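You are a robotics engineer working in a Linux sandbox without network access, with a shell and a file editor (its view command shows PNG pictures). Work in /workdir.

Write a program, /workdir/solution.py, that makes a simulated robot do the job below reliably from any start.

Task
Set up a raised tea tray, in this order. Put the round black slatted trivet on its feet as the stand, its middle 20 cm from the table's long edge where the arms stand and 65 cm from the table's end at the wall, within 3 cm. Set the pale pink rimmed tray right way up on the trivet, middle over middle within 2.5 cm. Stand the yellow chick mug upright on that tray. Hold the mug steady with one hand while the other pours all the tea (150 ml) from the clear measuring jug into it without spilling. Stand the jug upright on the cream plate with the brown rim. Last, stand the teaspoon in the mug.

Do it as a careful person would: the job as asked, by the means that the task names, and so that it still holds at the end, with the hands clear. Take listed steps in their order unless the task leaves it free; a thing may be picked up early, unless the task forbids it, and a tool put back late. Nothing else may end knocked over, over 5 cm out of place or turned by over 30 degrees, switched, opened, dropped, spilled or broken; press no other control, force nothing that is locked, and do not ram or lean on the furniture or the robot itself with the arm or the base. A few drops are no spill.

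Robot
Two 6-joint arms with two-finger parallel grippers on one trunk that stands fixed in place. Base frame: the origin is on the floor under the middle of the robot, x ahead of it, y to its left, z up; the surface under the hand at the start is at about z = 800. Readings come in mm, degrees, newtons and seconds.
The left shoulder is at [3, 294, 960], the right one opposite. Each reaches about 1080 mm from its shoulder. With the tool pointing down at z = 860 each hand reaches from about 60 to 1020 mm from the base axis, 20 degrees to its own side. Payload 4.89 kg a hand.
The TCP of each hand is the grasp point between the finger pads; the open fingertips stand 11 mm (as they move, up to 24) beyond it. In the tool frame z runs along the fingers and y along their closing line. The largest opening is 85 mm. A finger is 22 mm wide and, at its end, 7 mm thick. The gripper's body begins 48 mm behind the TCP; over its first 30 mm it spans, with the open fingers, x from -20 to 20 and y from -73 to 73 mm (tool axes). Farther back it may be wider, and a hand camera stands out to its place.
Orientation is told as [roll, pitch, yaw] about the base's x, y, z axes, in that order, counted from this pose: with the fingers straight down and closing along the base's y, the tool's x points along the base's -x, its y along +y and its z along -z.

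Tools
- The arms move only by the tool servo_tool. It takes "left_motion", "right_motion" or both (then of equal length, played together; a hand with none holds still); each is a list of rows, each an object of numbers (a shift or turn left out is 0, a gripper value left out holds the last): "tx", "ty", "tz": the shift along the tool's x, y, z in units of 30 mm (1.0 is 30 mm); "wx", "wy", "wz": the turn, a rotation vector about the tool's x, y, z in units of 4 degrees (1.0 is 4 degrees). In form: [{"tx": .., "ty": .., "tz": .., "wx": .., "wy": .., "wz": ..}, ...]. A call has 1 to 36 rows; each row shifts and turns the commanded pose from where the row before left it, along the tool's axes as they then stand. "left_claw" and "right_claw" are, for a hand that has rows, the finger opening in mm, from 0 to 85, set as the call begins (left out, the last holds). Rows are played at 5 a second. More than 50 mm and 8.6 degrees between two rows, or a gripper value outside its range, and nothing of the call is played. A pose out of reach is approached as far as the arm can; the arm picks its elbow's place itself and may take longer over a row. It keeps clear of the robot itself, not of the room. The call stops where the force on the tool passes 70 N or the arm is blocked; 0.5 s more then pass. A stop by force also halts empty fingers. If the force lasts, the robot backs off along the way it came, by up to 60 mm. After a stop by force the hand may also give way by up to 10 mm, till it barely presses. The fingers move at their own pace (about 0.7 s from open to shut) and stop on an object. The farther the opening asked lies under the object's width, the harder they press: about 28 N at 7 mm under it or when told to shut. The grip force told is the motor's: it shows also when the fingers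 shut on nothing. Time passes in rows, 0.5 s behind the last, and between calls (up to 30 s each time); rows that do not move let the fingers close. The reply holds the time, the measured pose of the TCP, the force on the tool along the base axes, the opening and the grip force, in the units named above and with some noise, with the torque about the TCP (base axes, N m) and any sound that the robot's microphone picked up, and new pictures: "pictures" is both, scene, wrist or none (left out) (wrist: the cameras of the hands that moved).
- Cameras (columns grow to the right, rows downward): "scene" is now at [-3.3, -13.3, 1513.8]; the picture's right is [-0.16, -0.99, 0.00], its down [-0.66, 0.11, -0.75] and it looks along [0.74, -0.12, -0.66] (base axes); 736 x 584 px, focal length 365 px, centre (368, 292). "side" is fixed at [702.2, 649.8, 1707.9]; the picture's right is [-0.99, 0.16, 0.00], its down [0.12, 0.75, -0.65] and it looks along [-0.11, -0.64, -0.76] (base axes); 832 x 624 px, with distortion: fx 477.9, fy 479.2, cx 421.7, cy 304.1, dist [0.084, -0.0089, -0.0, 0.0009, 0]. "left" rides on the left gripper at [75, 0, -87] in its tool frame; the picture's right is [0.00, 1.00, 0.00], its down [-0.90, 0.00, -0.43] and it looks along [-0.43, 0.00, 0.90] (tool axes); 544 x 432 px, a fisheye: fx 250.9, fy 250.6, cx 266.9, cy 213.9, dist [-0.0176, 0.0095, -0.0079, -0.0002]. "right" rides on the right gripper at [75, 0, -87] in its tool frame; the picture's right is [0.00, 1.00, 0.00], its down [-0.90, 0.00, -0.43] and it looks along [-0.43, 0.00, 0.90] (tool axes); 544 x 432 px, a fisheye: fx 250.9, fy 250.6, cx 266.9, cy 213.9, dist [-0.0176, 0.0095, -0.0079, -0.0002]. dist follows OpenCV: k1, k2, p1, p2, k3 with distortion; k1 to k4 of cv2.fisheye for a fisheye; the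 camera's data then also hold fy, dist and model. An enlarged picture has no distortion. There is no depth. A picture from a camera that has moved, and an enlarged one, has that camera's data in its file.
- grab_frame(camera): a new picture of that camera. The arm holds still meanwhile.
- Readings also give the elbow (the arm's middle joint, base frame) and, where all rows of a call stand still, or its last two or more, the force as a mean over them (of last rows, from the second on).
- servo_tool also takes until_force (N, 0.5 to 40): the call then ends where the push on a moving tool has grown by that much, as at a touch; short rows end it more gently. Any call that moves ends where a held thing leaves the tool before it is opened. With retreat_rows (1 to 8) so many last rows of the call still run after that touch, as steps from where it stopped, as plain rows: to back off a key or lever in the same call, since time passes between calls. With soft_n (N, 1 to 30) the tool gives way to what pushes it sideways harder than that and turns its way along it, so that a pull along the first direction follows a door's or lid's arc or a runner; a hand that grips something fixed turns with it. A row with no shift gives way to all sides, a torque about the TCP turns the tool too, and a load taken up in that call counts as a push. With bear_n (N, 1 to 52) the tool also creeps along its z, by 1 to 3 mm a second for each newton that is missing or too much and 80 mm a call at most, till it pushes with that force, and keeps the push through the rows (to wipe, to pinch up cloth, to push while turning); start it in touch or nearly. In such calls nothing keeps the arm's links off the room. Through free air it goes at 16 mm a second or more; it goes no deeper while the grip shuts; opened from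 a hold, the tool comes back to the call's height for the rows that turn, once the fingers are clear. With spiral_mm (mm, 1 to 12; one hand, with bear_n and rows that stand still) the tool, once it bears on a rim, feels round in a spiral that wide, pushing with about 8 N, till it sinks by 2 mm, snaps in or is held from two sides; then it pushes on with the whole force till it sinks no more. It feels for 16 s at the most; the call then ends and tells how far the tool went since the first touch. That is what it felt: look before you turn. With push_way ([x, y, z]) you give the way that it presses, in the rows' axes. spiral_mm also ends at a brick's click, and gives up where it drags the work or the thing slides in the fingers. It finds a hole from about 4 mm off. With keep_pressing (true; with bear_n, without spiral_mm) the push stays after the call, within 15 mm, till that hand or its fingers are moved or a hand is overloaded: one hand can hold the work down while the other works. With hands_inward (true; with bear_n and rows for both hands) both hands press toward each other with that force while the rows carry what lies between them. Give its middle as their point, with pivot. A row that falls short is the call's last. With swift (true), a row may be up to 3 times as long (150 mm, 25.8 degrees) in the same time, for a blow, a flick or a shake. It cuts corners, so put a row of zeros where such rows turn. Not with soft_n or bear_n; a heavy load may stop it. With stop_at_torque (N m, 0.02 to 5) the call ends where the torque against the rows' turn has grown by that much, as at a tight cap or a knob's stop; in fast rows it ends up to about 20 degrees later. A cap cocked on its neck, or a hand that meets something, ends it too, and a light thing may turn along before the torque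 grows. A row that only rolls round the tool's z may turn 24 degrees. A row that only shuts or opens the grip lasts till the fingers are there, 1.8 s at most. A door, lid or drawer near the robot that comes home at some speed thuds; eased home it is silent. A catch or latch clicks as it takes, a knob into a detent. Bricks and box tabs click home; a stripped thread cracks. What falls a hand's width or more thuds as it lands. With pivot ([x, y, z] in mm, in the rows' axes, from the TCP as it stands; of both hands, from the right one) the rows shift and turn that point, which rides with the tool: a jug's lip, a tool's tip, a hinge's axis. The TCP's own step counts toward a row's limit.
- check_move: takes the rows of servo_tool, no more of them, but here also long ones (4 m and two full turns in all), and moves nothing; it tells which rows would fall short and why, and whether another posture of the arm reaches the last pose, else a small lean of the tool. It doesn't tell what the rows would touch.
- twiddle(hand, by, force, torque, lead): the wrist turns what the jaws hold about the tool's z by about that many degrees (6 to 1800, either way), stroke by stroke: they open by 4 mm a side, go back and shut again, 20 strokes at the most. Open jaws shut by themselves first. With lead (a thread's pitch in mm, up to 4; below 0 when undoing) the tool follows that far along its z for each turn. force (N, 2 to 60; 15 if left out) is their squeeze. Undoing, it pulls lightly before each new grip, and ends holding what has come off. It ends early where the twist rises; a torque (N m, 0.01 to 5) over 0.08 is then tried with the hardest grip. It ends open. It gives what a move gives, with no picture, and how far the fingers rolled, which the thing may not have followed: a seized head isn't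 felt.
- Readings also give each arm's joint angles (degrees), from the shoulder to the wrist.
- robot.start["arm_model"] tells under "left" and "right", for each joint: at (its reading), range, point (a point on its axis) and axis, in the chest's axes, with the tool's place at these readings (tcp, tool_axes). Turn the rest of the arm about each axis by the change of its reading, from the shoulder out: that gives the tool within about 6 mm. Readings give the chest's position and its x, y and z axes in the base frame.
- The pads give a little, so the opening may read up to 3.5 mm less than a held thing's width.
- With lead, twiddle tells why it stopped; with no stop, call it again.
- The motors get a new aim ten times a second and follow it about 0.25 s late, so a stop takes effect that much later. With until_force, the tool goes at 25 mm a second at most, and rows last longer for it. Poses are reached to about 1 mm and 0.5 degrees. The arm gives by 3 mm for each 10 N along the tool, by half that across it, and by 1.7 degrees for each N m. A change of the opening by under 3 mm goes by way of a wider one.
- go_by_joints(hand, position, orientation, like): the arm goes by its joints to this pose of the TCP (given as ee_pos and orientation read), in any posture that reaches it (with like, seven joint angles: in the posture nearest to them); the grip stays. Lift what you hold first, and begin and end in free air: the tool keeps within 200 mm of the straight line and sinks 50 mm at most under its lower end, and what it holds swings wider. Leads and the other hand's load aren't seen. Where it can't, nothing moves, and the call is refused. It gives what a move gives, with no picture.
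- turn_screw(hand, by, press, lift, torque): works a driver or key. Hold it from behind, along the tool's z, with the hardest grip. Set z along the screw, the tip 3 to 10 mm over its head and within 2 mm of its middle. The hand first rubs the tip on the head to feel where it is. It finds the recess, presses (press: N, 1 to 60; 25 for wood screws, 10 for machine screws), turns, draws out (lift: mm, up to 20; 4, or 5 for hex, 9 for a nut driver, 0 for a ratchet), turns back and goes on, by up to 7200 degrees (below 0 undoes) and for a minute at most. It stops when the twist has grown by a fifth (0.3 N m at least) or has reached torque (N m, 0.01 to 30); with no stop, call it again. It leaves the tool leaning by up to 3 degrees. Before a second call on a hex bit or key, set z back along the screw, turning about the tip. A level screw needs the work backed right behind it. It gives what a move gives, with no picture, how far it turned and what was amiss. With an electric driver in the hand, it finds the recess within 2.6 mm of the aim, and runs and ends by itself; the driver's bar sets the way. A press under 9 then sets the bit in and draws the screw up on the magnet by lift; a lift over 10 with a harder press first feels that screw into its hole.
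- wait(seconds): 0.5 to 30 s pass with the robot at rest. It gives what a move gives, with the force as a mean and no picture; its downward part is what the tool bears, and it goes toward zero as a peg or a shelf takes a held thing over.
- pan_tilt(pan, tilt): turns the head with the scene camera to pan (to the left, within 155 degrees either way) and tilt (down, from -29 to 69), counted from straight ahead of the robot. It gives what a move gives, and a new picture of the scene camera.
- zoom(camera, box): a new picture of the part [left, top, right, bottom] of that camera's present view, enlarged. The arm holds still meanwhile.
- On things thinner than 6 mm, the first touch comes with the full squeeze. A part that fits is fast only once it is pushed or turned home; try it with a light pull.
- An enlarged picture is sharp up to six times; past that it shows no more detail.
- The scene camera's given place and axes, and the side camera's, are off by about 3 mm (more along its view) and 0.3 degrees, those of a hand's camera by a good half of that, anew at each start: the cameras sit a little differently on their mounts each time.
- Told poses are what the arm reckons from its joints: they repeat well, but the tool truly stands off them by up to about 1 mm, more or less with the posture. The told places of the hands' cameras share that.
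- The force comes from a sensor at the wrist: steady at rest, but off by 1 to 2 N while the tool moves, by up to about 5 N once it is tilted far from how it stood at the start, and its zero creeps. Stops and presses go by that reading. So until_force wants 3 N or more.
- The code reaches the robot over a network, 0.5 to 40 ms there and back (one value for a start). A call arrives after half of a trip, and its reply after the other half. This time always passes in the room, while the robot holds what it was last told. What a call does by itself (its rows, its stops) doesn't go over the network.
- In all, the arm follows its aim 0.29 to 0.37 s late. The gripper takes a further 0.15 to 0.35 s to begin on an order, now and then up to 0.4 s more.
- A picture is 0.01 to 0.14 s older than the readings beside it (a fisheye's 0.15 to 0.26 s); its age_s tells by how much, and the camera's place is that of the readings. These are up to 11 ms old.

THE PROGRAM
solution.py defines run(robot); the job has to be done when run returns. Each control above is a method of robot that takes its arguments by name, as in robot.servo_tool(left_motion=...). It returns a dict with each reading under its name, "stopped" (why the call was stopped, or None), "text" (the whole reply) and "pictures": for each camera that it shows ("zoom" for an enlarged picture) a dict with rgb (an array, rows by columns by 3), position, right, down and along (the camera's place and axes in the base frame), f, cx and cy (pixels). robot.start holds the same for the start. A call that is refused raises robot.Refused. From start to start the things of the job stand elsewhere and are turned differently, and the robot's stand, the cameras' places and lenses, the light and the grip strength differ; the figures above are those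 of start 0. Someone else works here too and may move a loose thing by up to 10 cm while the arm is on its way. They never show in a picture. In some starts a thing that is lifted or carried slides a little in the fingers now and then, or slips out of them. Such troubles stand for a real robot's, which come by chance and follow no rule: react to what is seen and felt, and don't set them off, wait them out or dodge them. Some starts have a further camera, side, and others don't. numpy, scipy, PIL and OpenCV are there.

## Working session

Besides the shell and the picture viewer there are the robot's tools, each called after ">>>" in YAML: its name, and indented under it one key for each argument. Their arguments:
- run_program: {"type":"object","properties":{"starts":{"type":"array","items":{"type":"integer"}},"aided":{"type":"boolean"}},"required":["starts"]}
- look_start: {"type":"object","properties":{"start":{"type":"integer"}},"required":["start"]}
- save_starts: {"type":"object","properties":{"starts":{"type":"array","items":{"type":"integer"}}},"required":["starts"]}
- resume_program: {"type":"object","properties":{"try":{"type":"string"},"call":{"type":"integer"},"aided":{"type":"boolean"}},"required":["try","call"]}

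Start 0 reads:
clock: 0.0
left_ee_pos: [465.5, 90.3, 1167.4]
left_orientation: [0.0, 0.0, 0.0]
left_force: [0.0, 0.0, 0.0]
left_torque: [0.0, 0.0, 0.0]
left_finger_gap: 85.1
left_gripper_force: 0.1
left_joint angles: [24.3, 1.9, 0.0, 84.5, 86.4, 90.0, 24.2]
left_elbow: [70.1, 408.2, 1385.0]
right_ee_pos: [447.9, -337.1, 1196.2]
right_orientation: [0.0, 0.0, 0.0]
right_force: [0.0, 0.0, 0.0]
right_torque: [0.0, 0.0, 0.0]
right_finger_gap: 85.1
right_gripper_force: 0.1
right_joint angles: [-7.7, -15.4, 0.0, 95.3, 80.0, 90.0, -7.7]
right_elbow: [-50.9, -398.0, 1369.9]
chest position: [-0.0, 0.1, 959.9]
chest axes: [[1.0, 0.0, 0.0], [0.0, 1.0, 0.0], [0.0, 0.0, 1.0]]
head pan, tilt: [-9.2, 41.7]
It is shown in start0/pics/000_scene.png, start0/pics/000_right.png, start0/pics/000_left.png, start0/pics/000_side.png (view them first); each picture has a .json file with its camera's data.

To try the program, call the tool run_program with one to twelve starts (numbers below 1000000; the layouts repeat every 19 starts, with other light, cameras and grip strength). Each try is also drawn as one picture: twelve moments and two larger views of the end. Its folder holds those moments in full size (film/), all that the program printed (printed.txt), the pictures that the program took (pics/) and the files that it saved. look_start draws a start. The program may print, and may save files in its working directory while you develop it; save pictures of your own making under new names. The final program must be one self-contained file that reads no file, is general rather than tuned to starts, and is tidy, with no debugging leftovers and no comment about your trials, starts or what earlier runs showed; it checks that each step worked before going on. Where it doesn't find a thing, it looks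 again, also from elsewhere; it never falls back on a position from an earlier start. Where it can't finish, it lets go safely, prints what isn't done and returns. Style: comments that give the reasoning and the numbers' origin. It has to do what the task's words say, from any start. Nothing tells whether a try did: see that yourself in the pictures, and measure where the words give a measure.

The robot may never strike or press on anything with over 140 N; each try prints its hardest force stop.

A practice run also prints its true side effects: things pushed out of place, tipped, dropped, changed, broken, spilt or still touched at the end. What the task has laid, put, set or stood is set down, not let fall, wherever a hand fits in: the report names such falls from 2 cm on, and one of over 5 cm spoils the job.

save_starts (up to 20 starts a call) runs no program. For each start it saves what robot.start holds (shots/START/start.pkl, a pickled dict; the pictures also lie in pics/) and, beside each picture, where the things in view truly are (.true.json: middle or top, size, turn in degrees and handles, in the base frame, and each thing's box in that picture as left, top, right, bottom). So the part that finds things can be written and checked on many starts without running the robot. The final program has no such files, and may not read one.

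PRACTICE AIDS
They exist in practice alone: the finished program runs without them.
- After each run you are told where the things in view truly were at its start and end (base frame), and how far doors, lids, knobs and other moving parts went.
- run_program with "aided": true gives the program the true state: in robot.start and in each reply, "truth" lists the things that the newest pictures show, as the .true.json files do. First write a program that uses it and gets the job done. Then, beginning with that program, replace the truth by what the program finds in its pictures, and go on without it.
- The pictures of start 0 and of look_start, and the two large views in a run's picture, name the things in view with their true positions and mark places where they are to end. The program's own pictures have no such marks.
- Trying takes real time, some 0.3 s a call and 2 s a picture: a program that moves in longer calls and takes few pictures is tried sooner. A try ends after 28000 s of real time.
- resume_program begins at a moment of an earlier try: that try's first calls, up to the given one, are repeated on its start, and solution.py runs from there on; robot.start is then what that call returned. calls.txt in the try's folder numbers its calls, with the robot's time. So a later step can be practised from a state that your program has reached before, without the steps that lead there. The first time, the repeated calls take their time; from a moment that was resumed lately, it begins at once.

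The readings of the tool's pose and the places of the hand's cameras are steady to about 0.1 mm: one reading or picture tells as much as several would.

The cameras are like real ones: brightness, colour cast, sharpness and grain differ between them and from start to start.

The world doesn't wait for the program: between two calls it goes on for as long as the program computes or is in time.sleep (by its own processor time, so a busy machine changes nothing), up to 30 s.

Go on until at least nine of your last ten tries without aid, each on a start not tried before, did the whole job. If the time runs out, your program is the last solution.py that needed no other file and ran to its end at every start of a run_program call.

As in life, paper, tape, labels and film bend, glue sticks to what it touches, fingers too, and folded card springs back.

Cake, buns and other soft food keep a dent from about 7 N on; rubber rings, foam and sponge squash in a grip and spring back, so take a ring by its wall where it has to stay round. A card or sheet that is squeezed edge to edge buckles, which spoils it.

```bash
cd /workdir; ls -laR . | head -50; for f in start0/pics/*.json; do echo $f; cat $f; echo; done; nproc; free -g; python3 -c "import cv2, scipy, numpy, sys; print(cv2.__version__, scipy.__version__, numpy.__version__, sys.version)"; pip list 2>/dev/null
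```

```text
.:
total 16
drwxr-xr-x  4 agent agent 4096 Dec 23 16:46 .
drwxr-xr-x 22 root  root  4096 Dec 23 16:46 ..
drwxr-xr-x  2 agent agent 4096 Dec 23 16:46 pics
drwxr-xr-x  3 agent agent 4096 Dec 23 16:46 start0

./pics:
total 8
drwxr-xr-x 2 agent agent 4096 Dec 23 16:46 .
drwxr-xr-x 4 agent agent 4096 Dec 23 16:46 ..

./start0:
total 12
drwxr-xr-x 3 agent agent 4096 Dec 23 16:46 .
drwxr-xr-x 4 agent agent 4096 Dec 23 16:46 ..
drwxr-xr-x 2 agent agent 4096 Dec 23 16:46 pics

./start0/pics:
total 2136
drwxr-xr-x 2 agent agent   4096 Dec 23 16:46 .
drwxr-xr-x 3 agent agent   4096 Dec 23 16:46 ..
-rw-r--r-- 1 agent agent    269 Jan  1  1970 000_left.json
-rw-r--r-- 1 agent agent 361712 Jan  1  1970 000_left.png
-rw-r--r-- 1 agent agent    272 Jan  1  1970 000_right.json
-rw-r--r-- 1 agent agent 331159 Jan  1  1970 000_right.png
-rw-r--r-- 1 agent agent    195 Jan  1  1970 000_scene.json
-rw-r--r-- 1 agent agent 691770 Jan  1  1970 000_scene.png
-rw-r--r-- 1 agent agent    270 Jan  1  1970 000_side.json
-rw-r--r-- 1 agent agent 770608 Jan  1  1970 000_side.png
start0/pics/000_left.json
{"position": [389.4, 90.8, 1254.3], "right": [0.0007, 1.0, 0.0007], "down": [0.9029, -0.001, 0.4297], "along": [0.4297, 0.0003, -0.9029], "f": 250.9, "cx": 266.9, "cy": 213.9, "fy": 250.6, "dist": [-0.0176, 0.0095, -0.0079, -0.0002], "model": "fisheye", "age_s": 0.195}
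start0/pics/000_right.json
{"position": [372.6, -336.6, 1284.4], "right": [0.0009, 1.0, 0.0001], "down": [0.9028, -0.0009, 0.4301], "along": [0.4301, -0.0003, -0.9028], "f": 250.9, "cx": 266.9, "cy": 213.9, "fy": 250.6, "dist": [-0.0176, 0.0095, -0.0079, -0.0002], "model": "fisheye", "age_s": 0.21}
start0/pics/000_scene.json
{"position": [-3.3, -13.3, 1513.8], "right": [-0.1591, -0.9873, 0.0], "down": [-0.6564, 0.1058, -0.7469], "along": [0.7374, -0.1189, -0.6649], "f": 364.6, "cx": 368.0, "cy": 292.0, "age_s": 0.05}
start0/pics/000_side.json
{"position": [702.2, 649.8, 1707.9], "right": [-0.9865, 0.1639, 0.0], "down": [0.1245, 0.749, -0.6507], "along": [-0.1067, -0.6419, -0.7593], "f": 477.9, "cx": 421.7, "cy": 304.1, "fy": 479.2, "dist": [0.084, -0.0089, -0.0, 0.0009, 0], "model": "radial", "age_s": 0.042}
2
               total        used        free      shared  buff/cache   available
Mem:               3           0           3           0           0           3
Swap:              0           0           0
4.12.0 1.16.1 2.3.5 3.13.15 (main, Aug  5 2026, 12:25:43) [GCC 15.3.0]
```

View /workdir/start0/pics/000_scene.png

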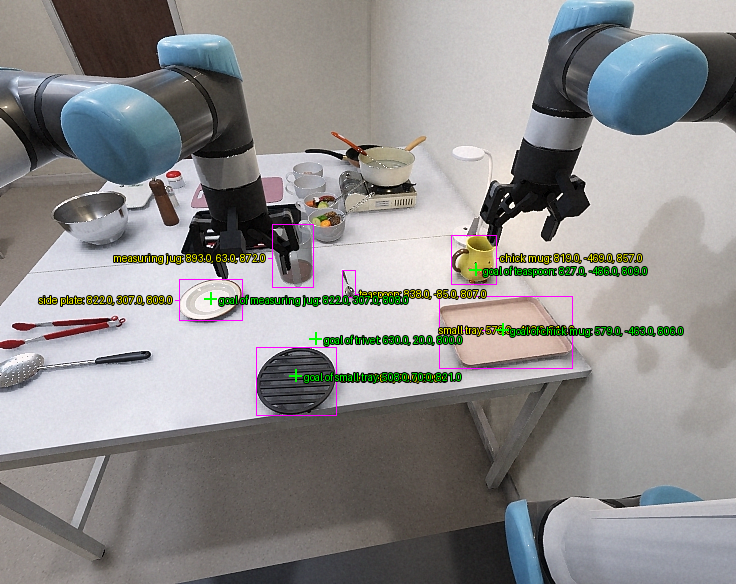

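View /workdir/start0/pics/000_side.png

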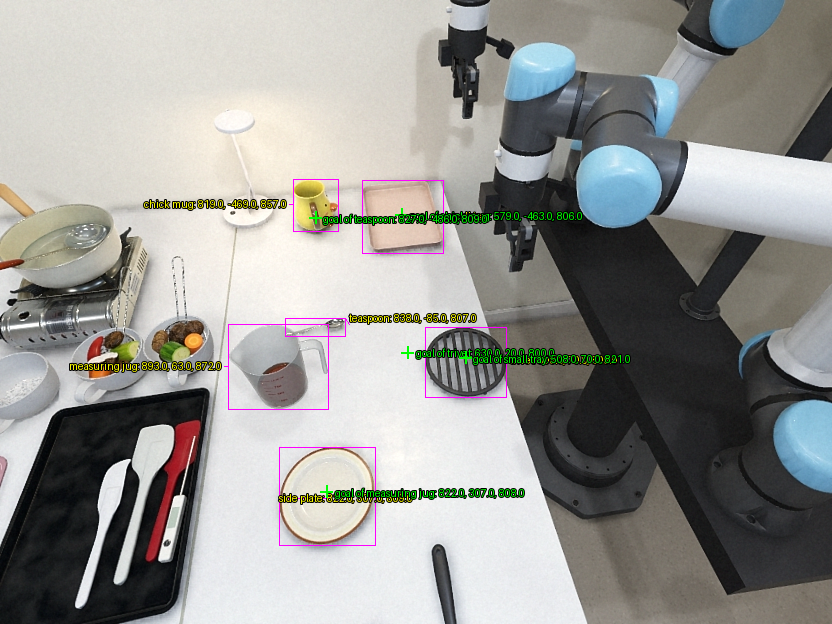

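View /workdir/start0/pics/000_left.png

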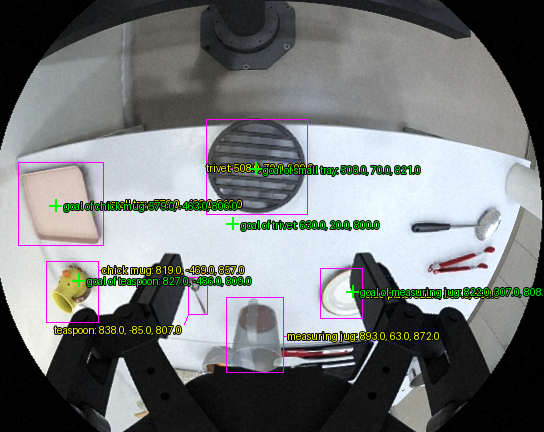

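View /workdir/start0/pics/000_right.png

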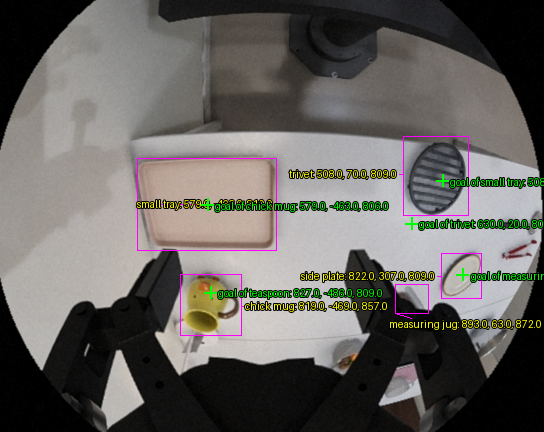

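>>> save_starts:
  starts: [0,1,2,3,4,5,6,7,8,9,10,11,12,13,14,15,16,17,18]

```text
shots/0: start.pkl, pics/000_scene.true.json, pics/000_right.true.json, pics/000_left.true.json, pics/000_side.true.json
shots/1: start.pkl, pics/000_scene.true.json, pics/000_right.true.json, pics/000_left.true.json, pics/000_side.true.json
shots/2: start.pkl, pics/000_scene.true.json, pics/000_right.true.json, pics/000_left.true.json, pics/000_side.true.json
shots/3: start.pkl, pics/000_scene.true.json, pics/000_right.true.json, pics/000_left.true.json, pics/000_side.true.json
shots/4: start.pkl, pics/000_scene.true.json, pics/000_right.true.json, pics/000_left.true.json, pics/000_side.true.json
shots/5: start.pkl, pics/000_scene.true.json, pics/000_right.true.json, pics/000_left.true.json, pics/000_side.true.json
shots/6: start.pkl, pics/000_scene.true.json, pics/000_right.true.json, pics/000_left.true.json, pics/000_side.true.json
shots/7: start.pkl, pics/000_scene.true.json, pics/000_right.true.json, pics/000_left.true.json, pics/000_side.true.json
shots/8: start.pkl, pics/000_scene.true.json, pics/000_right.true.json, pics/000_left.true.json, pics/000_side.true.json
shots/9: start.pkl, pics/000_scene.true.json, pics/000_right.true.json, pics/000_left.true.json, pics/000_side.true.json
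shots/10: start.pkl, pics/000_scene.true.json, pics/000_right.true.json, pics/000_left.true.json, pics/000_side.true.json
shots/11: start.pkl, pics/000_scene.true.json, pics/000_right.true.json, pics/000_left.true.json, pics/000_side.true.json
shots/12: start.pkl, pics/000_scene.true.json, pics/000_right.true.json, pics/000_left.true.json, pics/000_side.true.json
shots/13: start.pkl, pics/000_scene.true.json, pics/000_right.true.json, pics/000_left.true.json, pics/000_side.true.json
shots/14: start.pkl, pics/000_scene.true.json, pics/000_right.true.json, pics/000_left.true.json, pics/000_side.true.json
shots/15: start.pkl, pics/000_scene.true.json, pics/000_right.true.json, pics/000_left.true.json, pics/000_side.true.json
shots/16: start.pkl, pics/000_scene.true.json, pics/000_right.true.json, pics/000_left.true.json, pics/000_side.true.json
shots/17: start.pkl, pics/000_scene.true.json, pics/000_right.true.json, pics/000_left.true.json, pics/000_side.true.json
shots/18: start.pkl, pics/000_scene.true.json, pics/000_right.true.json, pics/000_left.true.json, pics/000_side.true.json
```

```bash
cd /workdir; ls -R shots/0; cat shots/0/pics/000_scene.true.json; echo; python3 -c "
import pickle
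d=pickle.load(open('shots/0/start.pkl','rb'))
for k,v in d.items():
    if k=='pictures':
        for c,p in v.items(): print(c,{a:(b if a!='rgb' else b.shape) for a,b in p.items()})
    else: print(k, repr(v))
"
```

```text
shots/0:
pics
start.pkl

shots/0/pics:
000_left.json
000_left.png
000_left.true.json
000_right.json
000_right.png
000_right.true.json
000_scene.json
000_scene.png
000_scene.true.json
000_side.json
000_side.png
000_side.true.json
{"time_s": 0.0, "things": [{"name": "trivet", "centre": [508.0, 70.0, 809.0], "size": [180.0, 180.0, 18.0], "yaw": -96.0, "tilt": 0, "foot_top_z": [800.0, 818.0], "box": [256, 347, 336, 415]}, {"name": "back table", "top": [740.0, 134.0, 800.0], "size": [1492.0, 589.0], "yaw": 90.0}, {"name": "small tray", "centre": [579.0, -463.0, 810.0], "size": [290.0, 205.0, 20.0], "yaw": 90.0, "tilt": 0, "foot_top_z": [800.0, 820.0], "box": [439, 296, 572, 368]}, {"name": "chick mug", "centre": [819.0, -469.0, 857.0], "size": [129.0, 139.0, 114.0], "yaw": 176.0, "tilt": 0, "foot_top_z": [800.0, 914.0], "handles": [[816.0, -406.0, 865.0]], "box": [451, 235, 496, 284]}, {"name": "measuring jug", "centre": [893.0, 63.0, 872.0], "size": [173.0, 120.0, 145.0], "yaw": -176.0, "tilt": 0, "foot_top_z": [800.0, 945.0], "handles": [[813.0, 57.0, 880.0]], "box": [272, 224, 313, 287]}, {"name": "side plate", "centre": [822.0, 307.0, 809.0], "size": [170.0, 170.0, 18.0], "yaw": 27.0, "tilt": 0, "foot_top_z": [800.0, 818.0], "box": [179, 279, 242, 320]}, {"name": "teaspoon", "centre": [838.0, -85.0, 807.0], "size": [140.0, 29.0, 14.0], "yaw": -176.0, "tilt": 0, "foot_top_z": [800.0, 814.0], "handles": [[857.0, -84.0, 807.0]], "box": [342, 270, 355, 297]}]}
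stopped None
text 'clock: 0.0\nleft_ee_pos: [465.5, 90.3, 1167.4]\nleft_orientation: [0.0, 0.0, 0.0]\nleft_force: [0.0, 0.0, 0.0]\nleft_torque: [0.0, 0.0, 0.0]\nleft_finger_gap: 85.1\nleft_gripper_force: 0.1\nleft_joint angles: [24.3, 1.9, 0.0, 84.5, 86.4, 90.0, 24.2]\nleft_elbow: [70.1, 408.2, 1385.0]\nright_ee_pos: [447.9, -337.1, 1196.2]\nright_orientation: [0.0, 0.0, 0.0]\nright_force: [0.0, 0.0, 0.0]\nright_torque: [0.0, 0.0, 0.0]\nright_finger_gap: 85.1\nright_gripper_force: 0.1\nright_joint angles: [-7.7, -15.4, 0.0, 95.3, 80.0, 90.0, -7.7]\nright_elbow: [-50.9, -398.0, 1369.9]\nchest position: [-0.0, 0.1, 959.9]\nchest axes: [[1.0, 0.0, 0.0], [0.0, 1.0, 0.0], [0.0, 0.0, 1.0]]\nhead pan, tilt: [-9.2, 41.7]'
clock 0.0
left_ee_pos [465.5, 90.3, 1167.4]
left_orientation [0.0, 0.0, 0.0]
left_force [0.0, 0.0, 0.0]
left_torque [0.0, 0.0, 0.0]
left_finger_gap 85.1
left_gripper_force 0.1
left_joint angles [24.3, 1.9, 0.0, 84.5, 86.4, 90.0, 24.2]
left_elbow [70.1, 408.2, 1385.0]
right_ee_pos [447.9, -337.1, 1196.2]
right_orientation [0.0, 0.0, 0.0]
right_force [0.0, 0.0, 0.0]
right_torque [0.0, 0.0, 0.0]
right_finger_gap 85.1
right_gripper_force 0.1
right_joint angles [-7.7, -15.4, 0.0, 95.3, 80.0, 90.0, -7.7]
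right_elbow [-50.9, -398.0, 1369.9]
chest position [-0.0, 0.1, 959.9]
chest axes [[1.0, 0.0, 0.0], [0.0, 1.0, 0.0], [0.0, 0.0, 1.0]]
head pan, tilt [-9.2, 41.7]
scene {'position': array([  -3.3,  -13.3, 1513.8]), 'right': array([-0.1591, -0.9873,  0.    ]), 'down': array([-0.6564,  0.1058, -0.7469]), 'along': array([ 0.7374, -0.1189, -0.6649]), 'f': 364.6, 'cx': 368.0, 'cy': 292.0, 'age_s': 0.05, 'rgb': (584, 736, 3)}
right {'position': array([ 372.6, -336.6, 1284.4]), 'right': array([9.e-04, 1.e+00, 1.e-04]), 'down': array([ 9.028e-01, -9.000e-04,  4.301e-01]), 'along': array([ 4.301e-01, -3.000e-04, -9.028e-01]), 'f': 250.9, 'cx': 266.9, 'cy': 213.9, 'fy': 250.6, 'dist': array([-0.0176,  0.0095, -0.0079, -0.0002]), 'model': 'fisheye', 'age_s': 0.21, 'rgb': (432, 544, 3)}
left {'position': array([ 389.4,   90.8, 1254.3]), 'right': array([7.e-04, 1.e+00, 7.e-04]), 'down': array([ 0.9029, -0.001 ,  0.4297]), 'along': array([ 4.297e-01,  3.000e-04, -9.029e-01]), 'f': 250.9, 'cx': 266.9, 'cy': 213.9, 'fy': 250.6, 'dist': array([-0.0176,  0.0095, -0.0079, -0.0002]), 'model': 'fisheye', 'age_s': 0.195, 'rgb': (432, 544, 3)}
side {'position': array([ 702.2,  649.8, 1707.9]), 'right': array([-0.9865,  0.1639,  0.    ]), 'down': array([ 0.1245,  0.749 , -0.6507]), 'along': array([-0.1067, -0.6419, -0.7593]), 'f': 477.9, 'cx': 421.7, 'cy': 304.1, 'fy': 479.2, 'dist': array([ 0.084 , -0.0089, -0.    ,  0.0009,  0.    ]), 'model': 'radial', 'age_s': 0.042, 'rgb': (624, 832, 3)}
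arm_model {'left': {'at': [24.27, 1.9, 0.0, 84.47, 86.36, 90.03, 24.23], 'range': [[-170.0, 170.0], [-95.0, 112.0], [0.0, 0.0], [2.0, 164.0], [-66.0, 273.0], [-170.0, 170.0], [-175.0, 175.0]], 'point': [[60.0, 420.0, 0.0], [3.3, 294.2, 0.0], [3.3, 294.2, 0.0], [70.0, 407.8, 424.8], [426.6, 247.0, 449.6], [374.4, 131.3, 449.6], [465.6, 90.2, 349.5]], 'axis': [[0.0, 0.0, -1.0], [0.411, 0.9116, 0.0], [0.0, 0.0, 0.0], [0.411, 0.9116, 0.0], [-0.411, -0.9116, 0.0], [0.9116, -0.411, -0.0003], [0.0001, -0.0006, 1.0]], 'slides': [False, False, False, False, False, False, False], 'tcp': [465.6, 90.3, 207.5], 'tool_axes': [[-1.0, 0.0007, 0.0001], [0.0007, 1.0, 0.0006], [-0.0001, 0.0006, -1.0]]}, 'right': {'at': [-7.69, -15.39, 0.0, 95.33, 79.97, 89.99, -7.66], 'range': [[-170.0, 170.0], [-95.0, 112.0], [0.0, 0.0], [2.0, 164.0], [-66.0, 273.0], [-170.0, 170.0], [-175.0, 175.0]], 'point': [[60.0, -420.0, 0.0], [78.5, -283.2, 0.0], [78.5, -283.2, 0.0], [-50.8, -398.0, 409.8], [331.7, -449.6, 478.2], [348.7, -323.8, 478.2], [447.8, -337.2, 378.3]], 'axis': [[0.0, 0.0, 1.0], [0.1339, 0.991, 0.0], [0.0, 0.0, 0.0], [0.1339, 0.991, 0.0], [-0.1339, -0.991, 0.0], [-0.991, 0.1339, -0.0005], [0.0005, 0.0002, -1.0]], 'slides': [False, False, False, False, False, False, False], 'tcp': [447.9, -337.1, 236.2], 'tool_axes': [[-1.0, 0.0005, -0.0005], [0.0005, 1.0, 0.0002], [0.0005, 0.0002, -1.0]]}}
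```

```bash
cd /workdir; cat > tools_truth.py <<'E'
import json,glob,pickle
def truth(s):
    T={}
    for f in glob.glob(f'/workdir/shots/{s}/pics/*.true.json'):
        for t in json.load(open(f))['things']:
            T.setdefault(t['name'],t)
    return T
if __name__=='__main__':
  for s in range(19):
    d=pickle.load(open(f'shots/{s}/start.pkl','rb'))
    print('START',s,d['left_ee_pos'],d['right_ee_pos'],d['left_orientation'],d['chest position'],d['head pan, tilt'],list(d['pictures']), d['pictures']['scene']['position'], d['pictures']['scene']['f'], d['pictures']['left']['f'])
    for n,t in sorted(truth(s).items()):
        print('   ',n,t.get('centre',t.get('top')),t['size'],t['yaw'],t.get('tilt'),t.get('handles',''))
E
python3 tools_truth.py
```

```text
START 0 [465.5, 90.3, 1167.4] [447.9, -337.1, 1196.2] [0.0, 0.0, 0.0] [-0.0, 0.1, 959.9] [-9.2, 41.7] ['scene', 'right', 'left', 'side'] [  -3.3  -13.3 1513.8] 364.6 250.9
    back table [740.0, 134.0, 800.0] [1492.0, 589.0] 90.0 None 
    chick mug [819.0, -469.0, 857.0] [129.0, 139.0, 114.0] 176.0 0 [[816.0, -406.0, 865.0]]
    measuring jug [893.0, 63.0, 872.0] [173.0, 120.0, 145.0] -176.0 0 [[813.0, 57.0, 880.0]]
    side plate [822.0, 307.0, 809.0] [170.0, 170.0, 18.0] 27.0 0 
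    small tray [579.0, -463.0, 810.0] [290.0, 205.0, 20.0] 90.0 0 
    teaspoon [838.0, -85.0, 807.0] [140.0, 29.0, 14.0] -176.0 0 [[857.0, -84.0, 807.0]]
    trivet [508.0, 70.0, 809.0] [180.0, 180.0, 18.0] -96.0 0 
START 1 [466.8, 82.1, 1196.1] [447.3, -337.1, 1210.4] [-0.1, 0.0, 0.0] [0.2, -0.0, 960.0] [-7.5, 35.1] ['scene', 'right', 'left', 'side'] [ 1.2000e+00 -1.1400e+01  1.5237e+03] 319.6 250.9
    back table [790.0, 134.0, 800.0] [1492.0, 589.0] 90.0 None 
    chick mug [873.0, -420.0, 857.0] [129.0, 139.0, 114.0] 73.0 0 [[935.0, -431.0, 865.0]]
    measuring jug [965.0, -85.0, 872.0] [173.0, 120.0, 145.0] -4.0 0 [[1045.0, -90.0, 880.0]]
    side plate [1000.0, 235.0, 809.0] [170.0, 170.0, 18.0] -86.0 0 
    small tray [596.0, -394.0, 810.0] [290.0, 205.0, 20.0] 90.0 0 
    teaspoon [972.0, -255.0, 807.0] [140.0, 29.0, 14.0] -112.0 0 [[979.0, -237.0, 807.0]]
    trivet [717.0, 206.0, 809.0] [180.0, 180.0, 18.0] -125.0 0 
START 2 [381.8, 69.8, 1234.6] [496.7, -419.1, 1166.9] [0.0, 0.0, 0.1] [-0.1, 0.1, 960.0] [4.6, 48.7] ['scene', 'right', 'left', 'side'] [  -8.1    6.4 1503.8] 361.7 250.9
    back table [790.0, 84.0, 800.0] [1492.0, 589.0] 90.0 None 
    chick mug [896.0, -426.0, 857.0] [129.0, 139.0, 114.0] 62.0 0 [[955.0, -449.0, 865.0]]
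    measuring jug [922.0, -30.0, 872.0] [173.0, 120.0, 145.0] -59.0 0 [[963.0, -99.0, 880.0]]
    side plate [893.0, 262.0, 809.0] [170.0, 170.0, 18.0] -88.0 0 
    small tray [553.0, -410.0, 810.0] [290.0, 205.0, 20.0] 90.0 0 
    teaspoon [757.0, -244.0, 807.0] [140.0, 29.0, 14.0] -29.0 0 [[740.0, -234.0, 807.0]]
    trivet [621.0, 10.0, 809.0] [180.0, 180.0, 18.0] -128.0 0 
START 3 [467.1, 83.5, 1195.7] [444.0, -399.8, 1160.2] [0.0, 0.0, 0.0] [-0.1, -0.1, 959.9] [-6.4, 39.4] ['scene', 'right', 'left', 'side'] [-1.1000e+00 -9.6000e+00  1.5171e+03] 350.4 250.9
    back table [740.0, 134.0, 800.0] [1492.0, 589.0] 90.0 None 
    chick mug [801.0, -560.0, 857.0] [129.0, 139.0, 114.0] 58.0 0 [[858.0, -587.0, 865.0]]
    measuring jug [832.0, 52.0, 872.0] [173.0, 120.0, 145.0] 107.0 0 [[808.0, 129.0, 880.0]]
    side plate [904.0, 445.0, 809.0] [170.0, 170.0, 18.0] -28.0 0 
    small tray [503.0, -284.0, 810.0] [290.0, 205.0, 20.0] 90.0 0 
    teaspoon [844.0, -128.0, 807.0] [140.0, 29.0, 14.0] 27.0 0 [[827.0, -136.0, 807.0]]
    trivet [550.0, 286.0, 809.0] [180.0, 180.0, 18.0] 178.0 0 
START 4 [471.6, 50.0, 1178.1] [552.2, -401.1, 1204.8] [0.0, 0.0, 0.1] [0.2, 0.1, 960.1] [-4.2, 41.3] ['scene', 'right', 'left', 'side'] [  -2.    -6.2 1514.5] 321.1 250.9
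    back table [740.0, 184.0, 800.0] [1492.0, 589.0] 90.0 None 
    chick mug [768.0, -499.0, 857.0] [129.0, 139.0, 114.0] 1.0 0 [[777.0, -562.0, 865.0]]Traceback (most recent call last):
  File "/workdir/tools_truth.py", line 13, in <module>
    print('   ',n,t.get('centre',t.get('top')),t['size'],t['yaw'],t.get('tilt'),t.get('handles',''))
                                               ~^^^^^^^^
KeyError: 'size'
```

```bash
cd /workdir; mkdir -p view; python3 -c "
import pickle,numpy as np,cv2
for k in range(0,19,6):
    ims=[]
    for s in range(k,k+6):
        if s<19:
            im=pickle.load(open(f'shots/{s}/start.pkl','rb'))['pictures']['scene']['rgb'][:,:,::-1].copy()
            im=cv2.resize(im,(736,584))
            cv2.putText(im,str(s),(10,570),0,1,(0,255,0),2)
        else: im=np.zeros((584,736,3),np.uint8)
        ims.append(im)
    cv2.imwrite(f'view/m{k}.png',np.vstack([np.hstack(ims[:3]),np.hstack(ims[3:])]))
"
```

```text
(no output)
```

```bash
cd /workdir; cat > tools_truth.py <<'E'
import json,glob,pickle
def truth(s):
    T={}
    for f in glob.glob(f'/workdir/shots/{s}/pics/*.true.json'):
        for t in json.load(open(f))['things']:
            if 'size' in t or t['name'] not in T: T[t['name']]=t
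    return T
if __name__=='__main__':
  for s in range(19):
    d=pickle.load(open(f'shots/{s}/start.pkl','rb'))
    print('START',s,d['left_ee_pos'],d['right_ee_pos'],d['head pan, tilt'],'side' in d['pictures'], d['pictures']['scene']['f'])
    o=''
    for n,t in sorted(truth(s).items()):
        if 'size' in t: o+=f" | {n.split()[-1]} {[int(v) for v in t.get('centre',t.get('top'))[:2]]} {t['yaw']:.0f}"+(f" T{t['tilt']}" if t.get('tilt') else '')
        else: o+=str(t)
    print(o)
E
python3 tools_truth.py
```

```text
START 0 [465.5, 90.3, 1167.4] [447.9, -337.1, 1196.2] [-9.2, 41.7] True 364.6
 | table [740, 134] 90 | mug [819, -469] 176 | jug [893, 63] -176 | plate [822, 307] 27 | tray [579, -463] 90 | teaspoon [838, -85] -176 | trivet [508, 70] -96
START 1 [466.8, 82.1, 1196.1] [447.3, -337.1, 1210.4] [-7.5, 35.1] True 319.6
 | table [790, 134] 90 | mug [873, -420] 73 | jug [965, -85] -4 | plate [1000, 235] -86 | tray [596, -394] 90 | teaspoon [972, -255] -112 | trivet [717, 206] -125
START 2 [381.8, 69.8, 1234.6] [496.7, -419.1, 1166.9] [4.6, 48.7] True 361.7
 | table [790, 84] 90 | mug [896, -426] 62 | jug [922, -30] -59 | plate [893, 262] -88 | tray [553, -410] 90 | teaspoon [757, -244] -29 | trivet [621, 10] -128
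START 3 [467.1, 83.5, 1195.7] [444.0, -399.8, 1160.2] [-6.4, 39.4] True 350.4
 | table [740, 134] 90 | mug [801, -560] 58 | jug [832, 52] 107 | plate [904, 445] -28 | tray [503, -284] 90 | teaspoon [844, -128] 27 | trivet [550, 286] 178
START 4 [471.6, 50.0, 1178.1] [552.2, -401.1, 1204.8] [-4.2, 41.3] True 321.1
 | table [740, 184] 90 | mug [768, -499] 1{'name': 'lamp head', 'centre': [953.0, -402.0, 1135.0], 'handles': [[939.0, -361.0, 1134.0]], 'moves': 'turns', 'axis': [0.94, 0.33, 0.0], 'pivot': [968.0, -445.0, 1135.0], 'now': -0.4, 'shut_open': [-30.0, 50.0], 'box': [236, 497, 325, 589]} | jug [843, 56] -23 | plate [842, 342] -148 | tray [593, -242] 90 | teaspoon [832, -280] -95 | trivet [600, 300] 90
START 5 [371.6, 110.3, 1245.3] [558.0, -299.4, 1186.3] [-9.2, 39.2] True 351.5
 | table [790, 134] 90 | mug [909, -332] 45 | jug [907, 55] 64 | plate [932, 305] -123 | tray [667, -268] 90 | teaspoon [908, -161] 22 | trivet [647, 309] 101
START 6 [388.1, 0.9, 1217.1] [385.5, -406.4, 1145.9] [11.0, 55.4] True 284.5
 | table [490, 184] 90 | mug [502, -510] 132{'name': 'lamp head', 'centre': [703.0, -402.0, 1135.0], 'handles': [[689.0, -361.0, 1134.0]], 'moves': 'turns', 'axis': [0.94, 0.33, 0.0], 'pivot': [718.0, -445.0, 1135.0], 'now': -0.4, 'shut_open': [-30.0, 50.0], 'box': [63, 211, 139, 258]} | jug [619, 87] -125 | plate [587, 329] 130 | tray [336, -183] 90 | teaspoon [655, -298] -124 | trivet [279, 219] -176
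START 7 [473.1, 31.1, 1175.0] [457.0, -324.6, 1248.8] [4.7, 41.5] True 306.7
 | table [690, 84] 90 | mug [767, -490] -169 | jug [872, -18] 113 | plate [777, 328] 91 | tray [531, -295] 90 | teaspoon [761, -312] -168 | trivet [530, 152] 103
START 8 [467.4, 79.5, 1177.8] [434.3, -354.6, 1231.6] [-4.9, 47.8] True 281.3
 | table [790, 134] 90 | mug [715, -544] -135 | jug [939, -129] 21 | plate [812, 259] 175 | tray [580, -257] 90 | teaspoon [829, -369] 145 | trivet [595, 264] -91
START 9 [383.8, 58.1, 1246.9] [476.5, -396.6, 1174.2] [-9.1, 40.7] True 330.7
 | table [740, 134] 90 | mug [828, -500] -58 | jug [868, 57] 88 | plate [884, 390] 66 | tray [535, -295] 90 | teaspoon [904, -261] 21 | trivet [657, 91] 82
START 10 [463.9, 97.4, 1196.0] [439.2, -348.5, 1248.9] [-11.0, 43.5] True 276.5
 | table [740, 184] 90 | mug [842, -384] -149 | jug [914, 61] 161 | plate [933, 330] 83 | tray [566, -302] 90 | teaspoon [805, -160] 118 | trivet [547, 257] -57
START 11 [388.2, -12.1, 1249.3] [376.2, -415.1, 1145.1] [5.6, 48.3] True 298.8
 | table [690, 84] 90 | mug [704, -540] 178 | jug [813, -22] -35 | plate [818, 346] -17 | tray [477, -347] 90 | teaspoon [699, -363] 151 | trivet [469, 171] 21
START 12 [463.6, 98.9, 1184.3] [628.3, -456.2, 1145.0] [-9.6, 39.0] True 346.1
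 | table [740, 134] 90 | mug [957, -369] -14{'name': 'lamp head', 'centre': [952.0, -452.0, 1135.0], 'handles': [[938.0, -411.0, 1134.0]], 'moves': 'turns', 'axis': [0.94, 0.33, 0.0], 'pivot': [967.0, -495.0, 1135.0], 'now': -0.4, 'shut_open': [-30.0, 50.0], 'box': [256, 425, 329, 500]} | jug [887, -7] -20 | plate [856, 269] 24 | tray [712, -259] 90 | teaspoon [957, -161] 156 | trivet [518, 154] -80
START 13 [468.9, 69.9, 1194.3] [496.0, -346.1, 1245.9] [9.6, 51.5] True 347.0
 | table [690, 134] 90 | mug [852, -380] 7{'name': 'lamp head', 'centre': [902.0, -452.0, 1135.0], 'handles': [[888.0, -411.0, 1134.0]], 'moves': 'turns', 'axis': [0.94, 0.33, 0.0], 'pivot': [917.0, -495.0, 1135.0], 'now': -0.4, 'shut_open': [-30.0, 50.0], 'box': [29, 311, 112, 380]} | jug [892, 67] 5 | plate [839, 308] 30 | tray [518, -248] 90 | teaspoon [724, -240] -85 | trivet [535, 310] -10
START 14 [468.7, 72.7, 1186.2] [513.6, -415.4, 1145.4] [4.4, 37.9] True 293.9
 | table [740, 84] 90 | mug [815, -448] 34{'name': 'lamp head', 'centre': [952.0, -502.0, 1135.0], 'handles': [[938.0, -461.0, 1134.0]], 'moves': 'turns', 'axis': [0.94, 0.33, 0.0], 'pivot': [967.0, -545.0, 1135.0], 'now': -0.4, 'shut_open': [-30.0, 50.0], 'box': [171, 559, 268, 628]} | jug [900, -40] 110 | plate [936, 375] 75 | tray [548, -357] 90 | teaspoon [895, -242] -132 | trivet [618, 180] -114
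START 15 [469.2, 68.6, 1152.0] [457.1, -488.6, 1170.4] [6.3, 48.4] True 299.3
 | table [690, 134] 90 | mug [742, -547] 6{'name': 'lamp head', 'centre': [903.0, -452.0, 1135.0], 'handles': [[889.0, -411.0, 1134.0]], 'moves': 'turns', 'axis': [0.94, 0.33, 0.0], 'pivot': [918.0, -495.0, 1135.0], 'now': -0.4, 'shut_open': [-30.0, 50.0], 'box': [170, 127, 216, 153]} | jug [803, 110] -98 | plate [810, 341] -68 | tray [528, -375] 90 | teaspoon [780, -318] 163 | trivet [554, 104] 25
START 16 [380.9, 73.3, 1237.3] [514.0, -483.8, 1155.5] [-6.4, 46.1] True 379.1
 | table [790, 134] 90 | mug [886, -494] -120 | jug [918, -191] 85 | plate [936, 372] 42 | tray [600, -284] 90 | teaspoon [747, -324] 77 | trivet [694, 277] -176
START 17 [383.9, 57.8, 1250.1] [454.9, -327.1, 1153.3] [3.9, 37.3] True 302.4
 | table [740, 84] 90 | mug [861, -437] -178 | jug [878, 34] -180 | plate [908, 347] -87 | tray [622, -425] 90 | teaspoon [944, -174] 53 | trivet [657, 95] 79
START 18 [471.0, 58.0, 1149.1] [572.6, -383.5, 1150.1] [3.8, 43.4] True 289.7
 | table [740, 84] 90 | mug [891, -390] -88{'name': 'lamp head', 'centre': [953.0, -502.0, 1135.0], 'handles': [[939.0, -461.0, 1134.0]], 'moves': 'turns', 'axis': [0.94, 0.33, 0.0], 'pivot': [968.0, -545.0, 1135.0], 'now': -0.4, 'shut_open': [-30.0, 50.0], 'box': [42, 376, 164, 472]} | jug [905, -28] -64 | plate [837, 257] -80 | tray [662, -400] 90 | teaspoon [915, -239] 158 | trivet [552, 60] -113
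```

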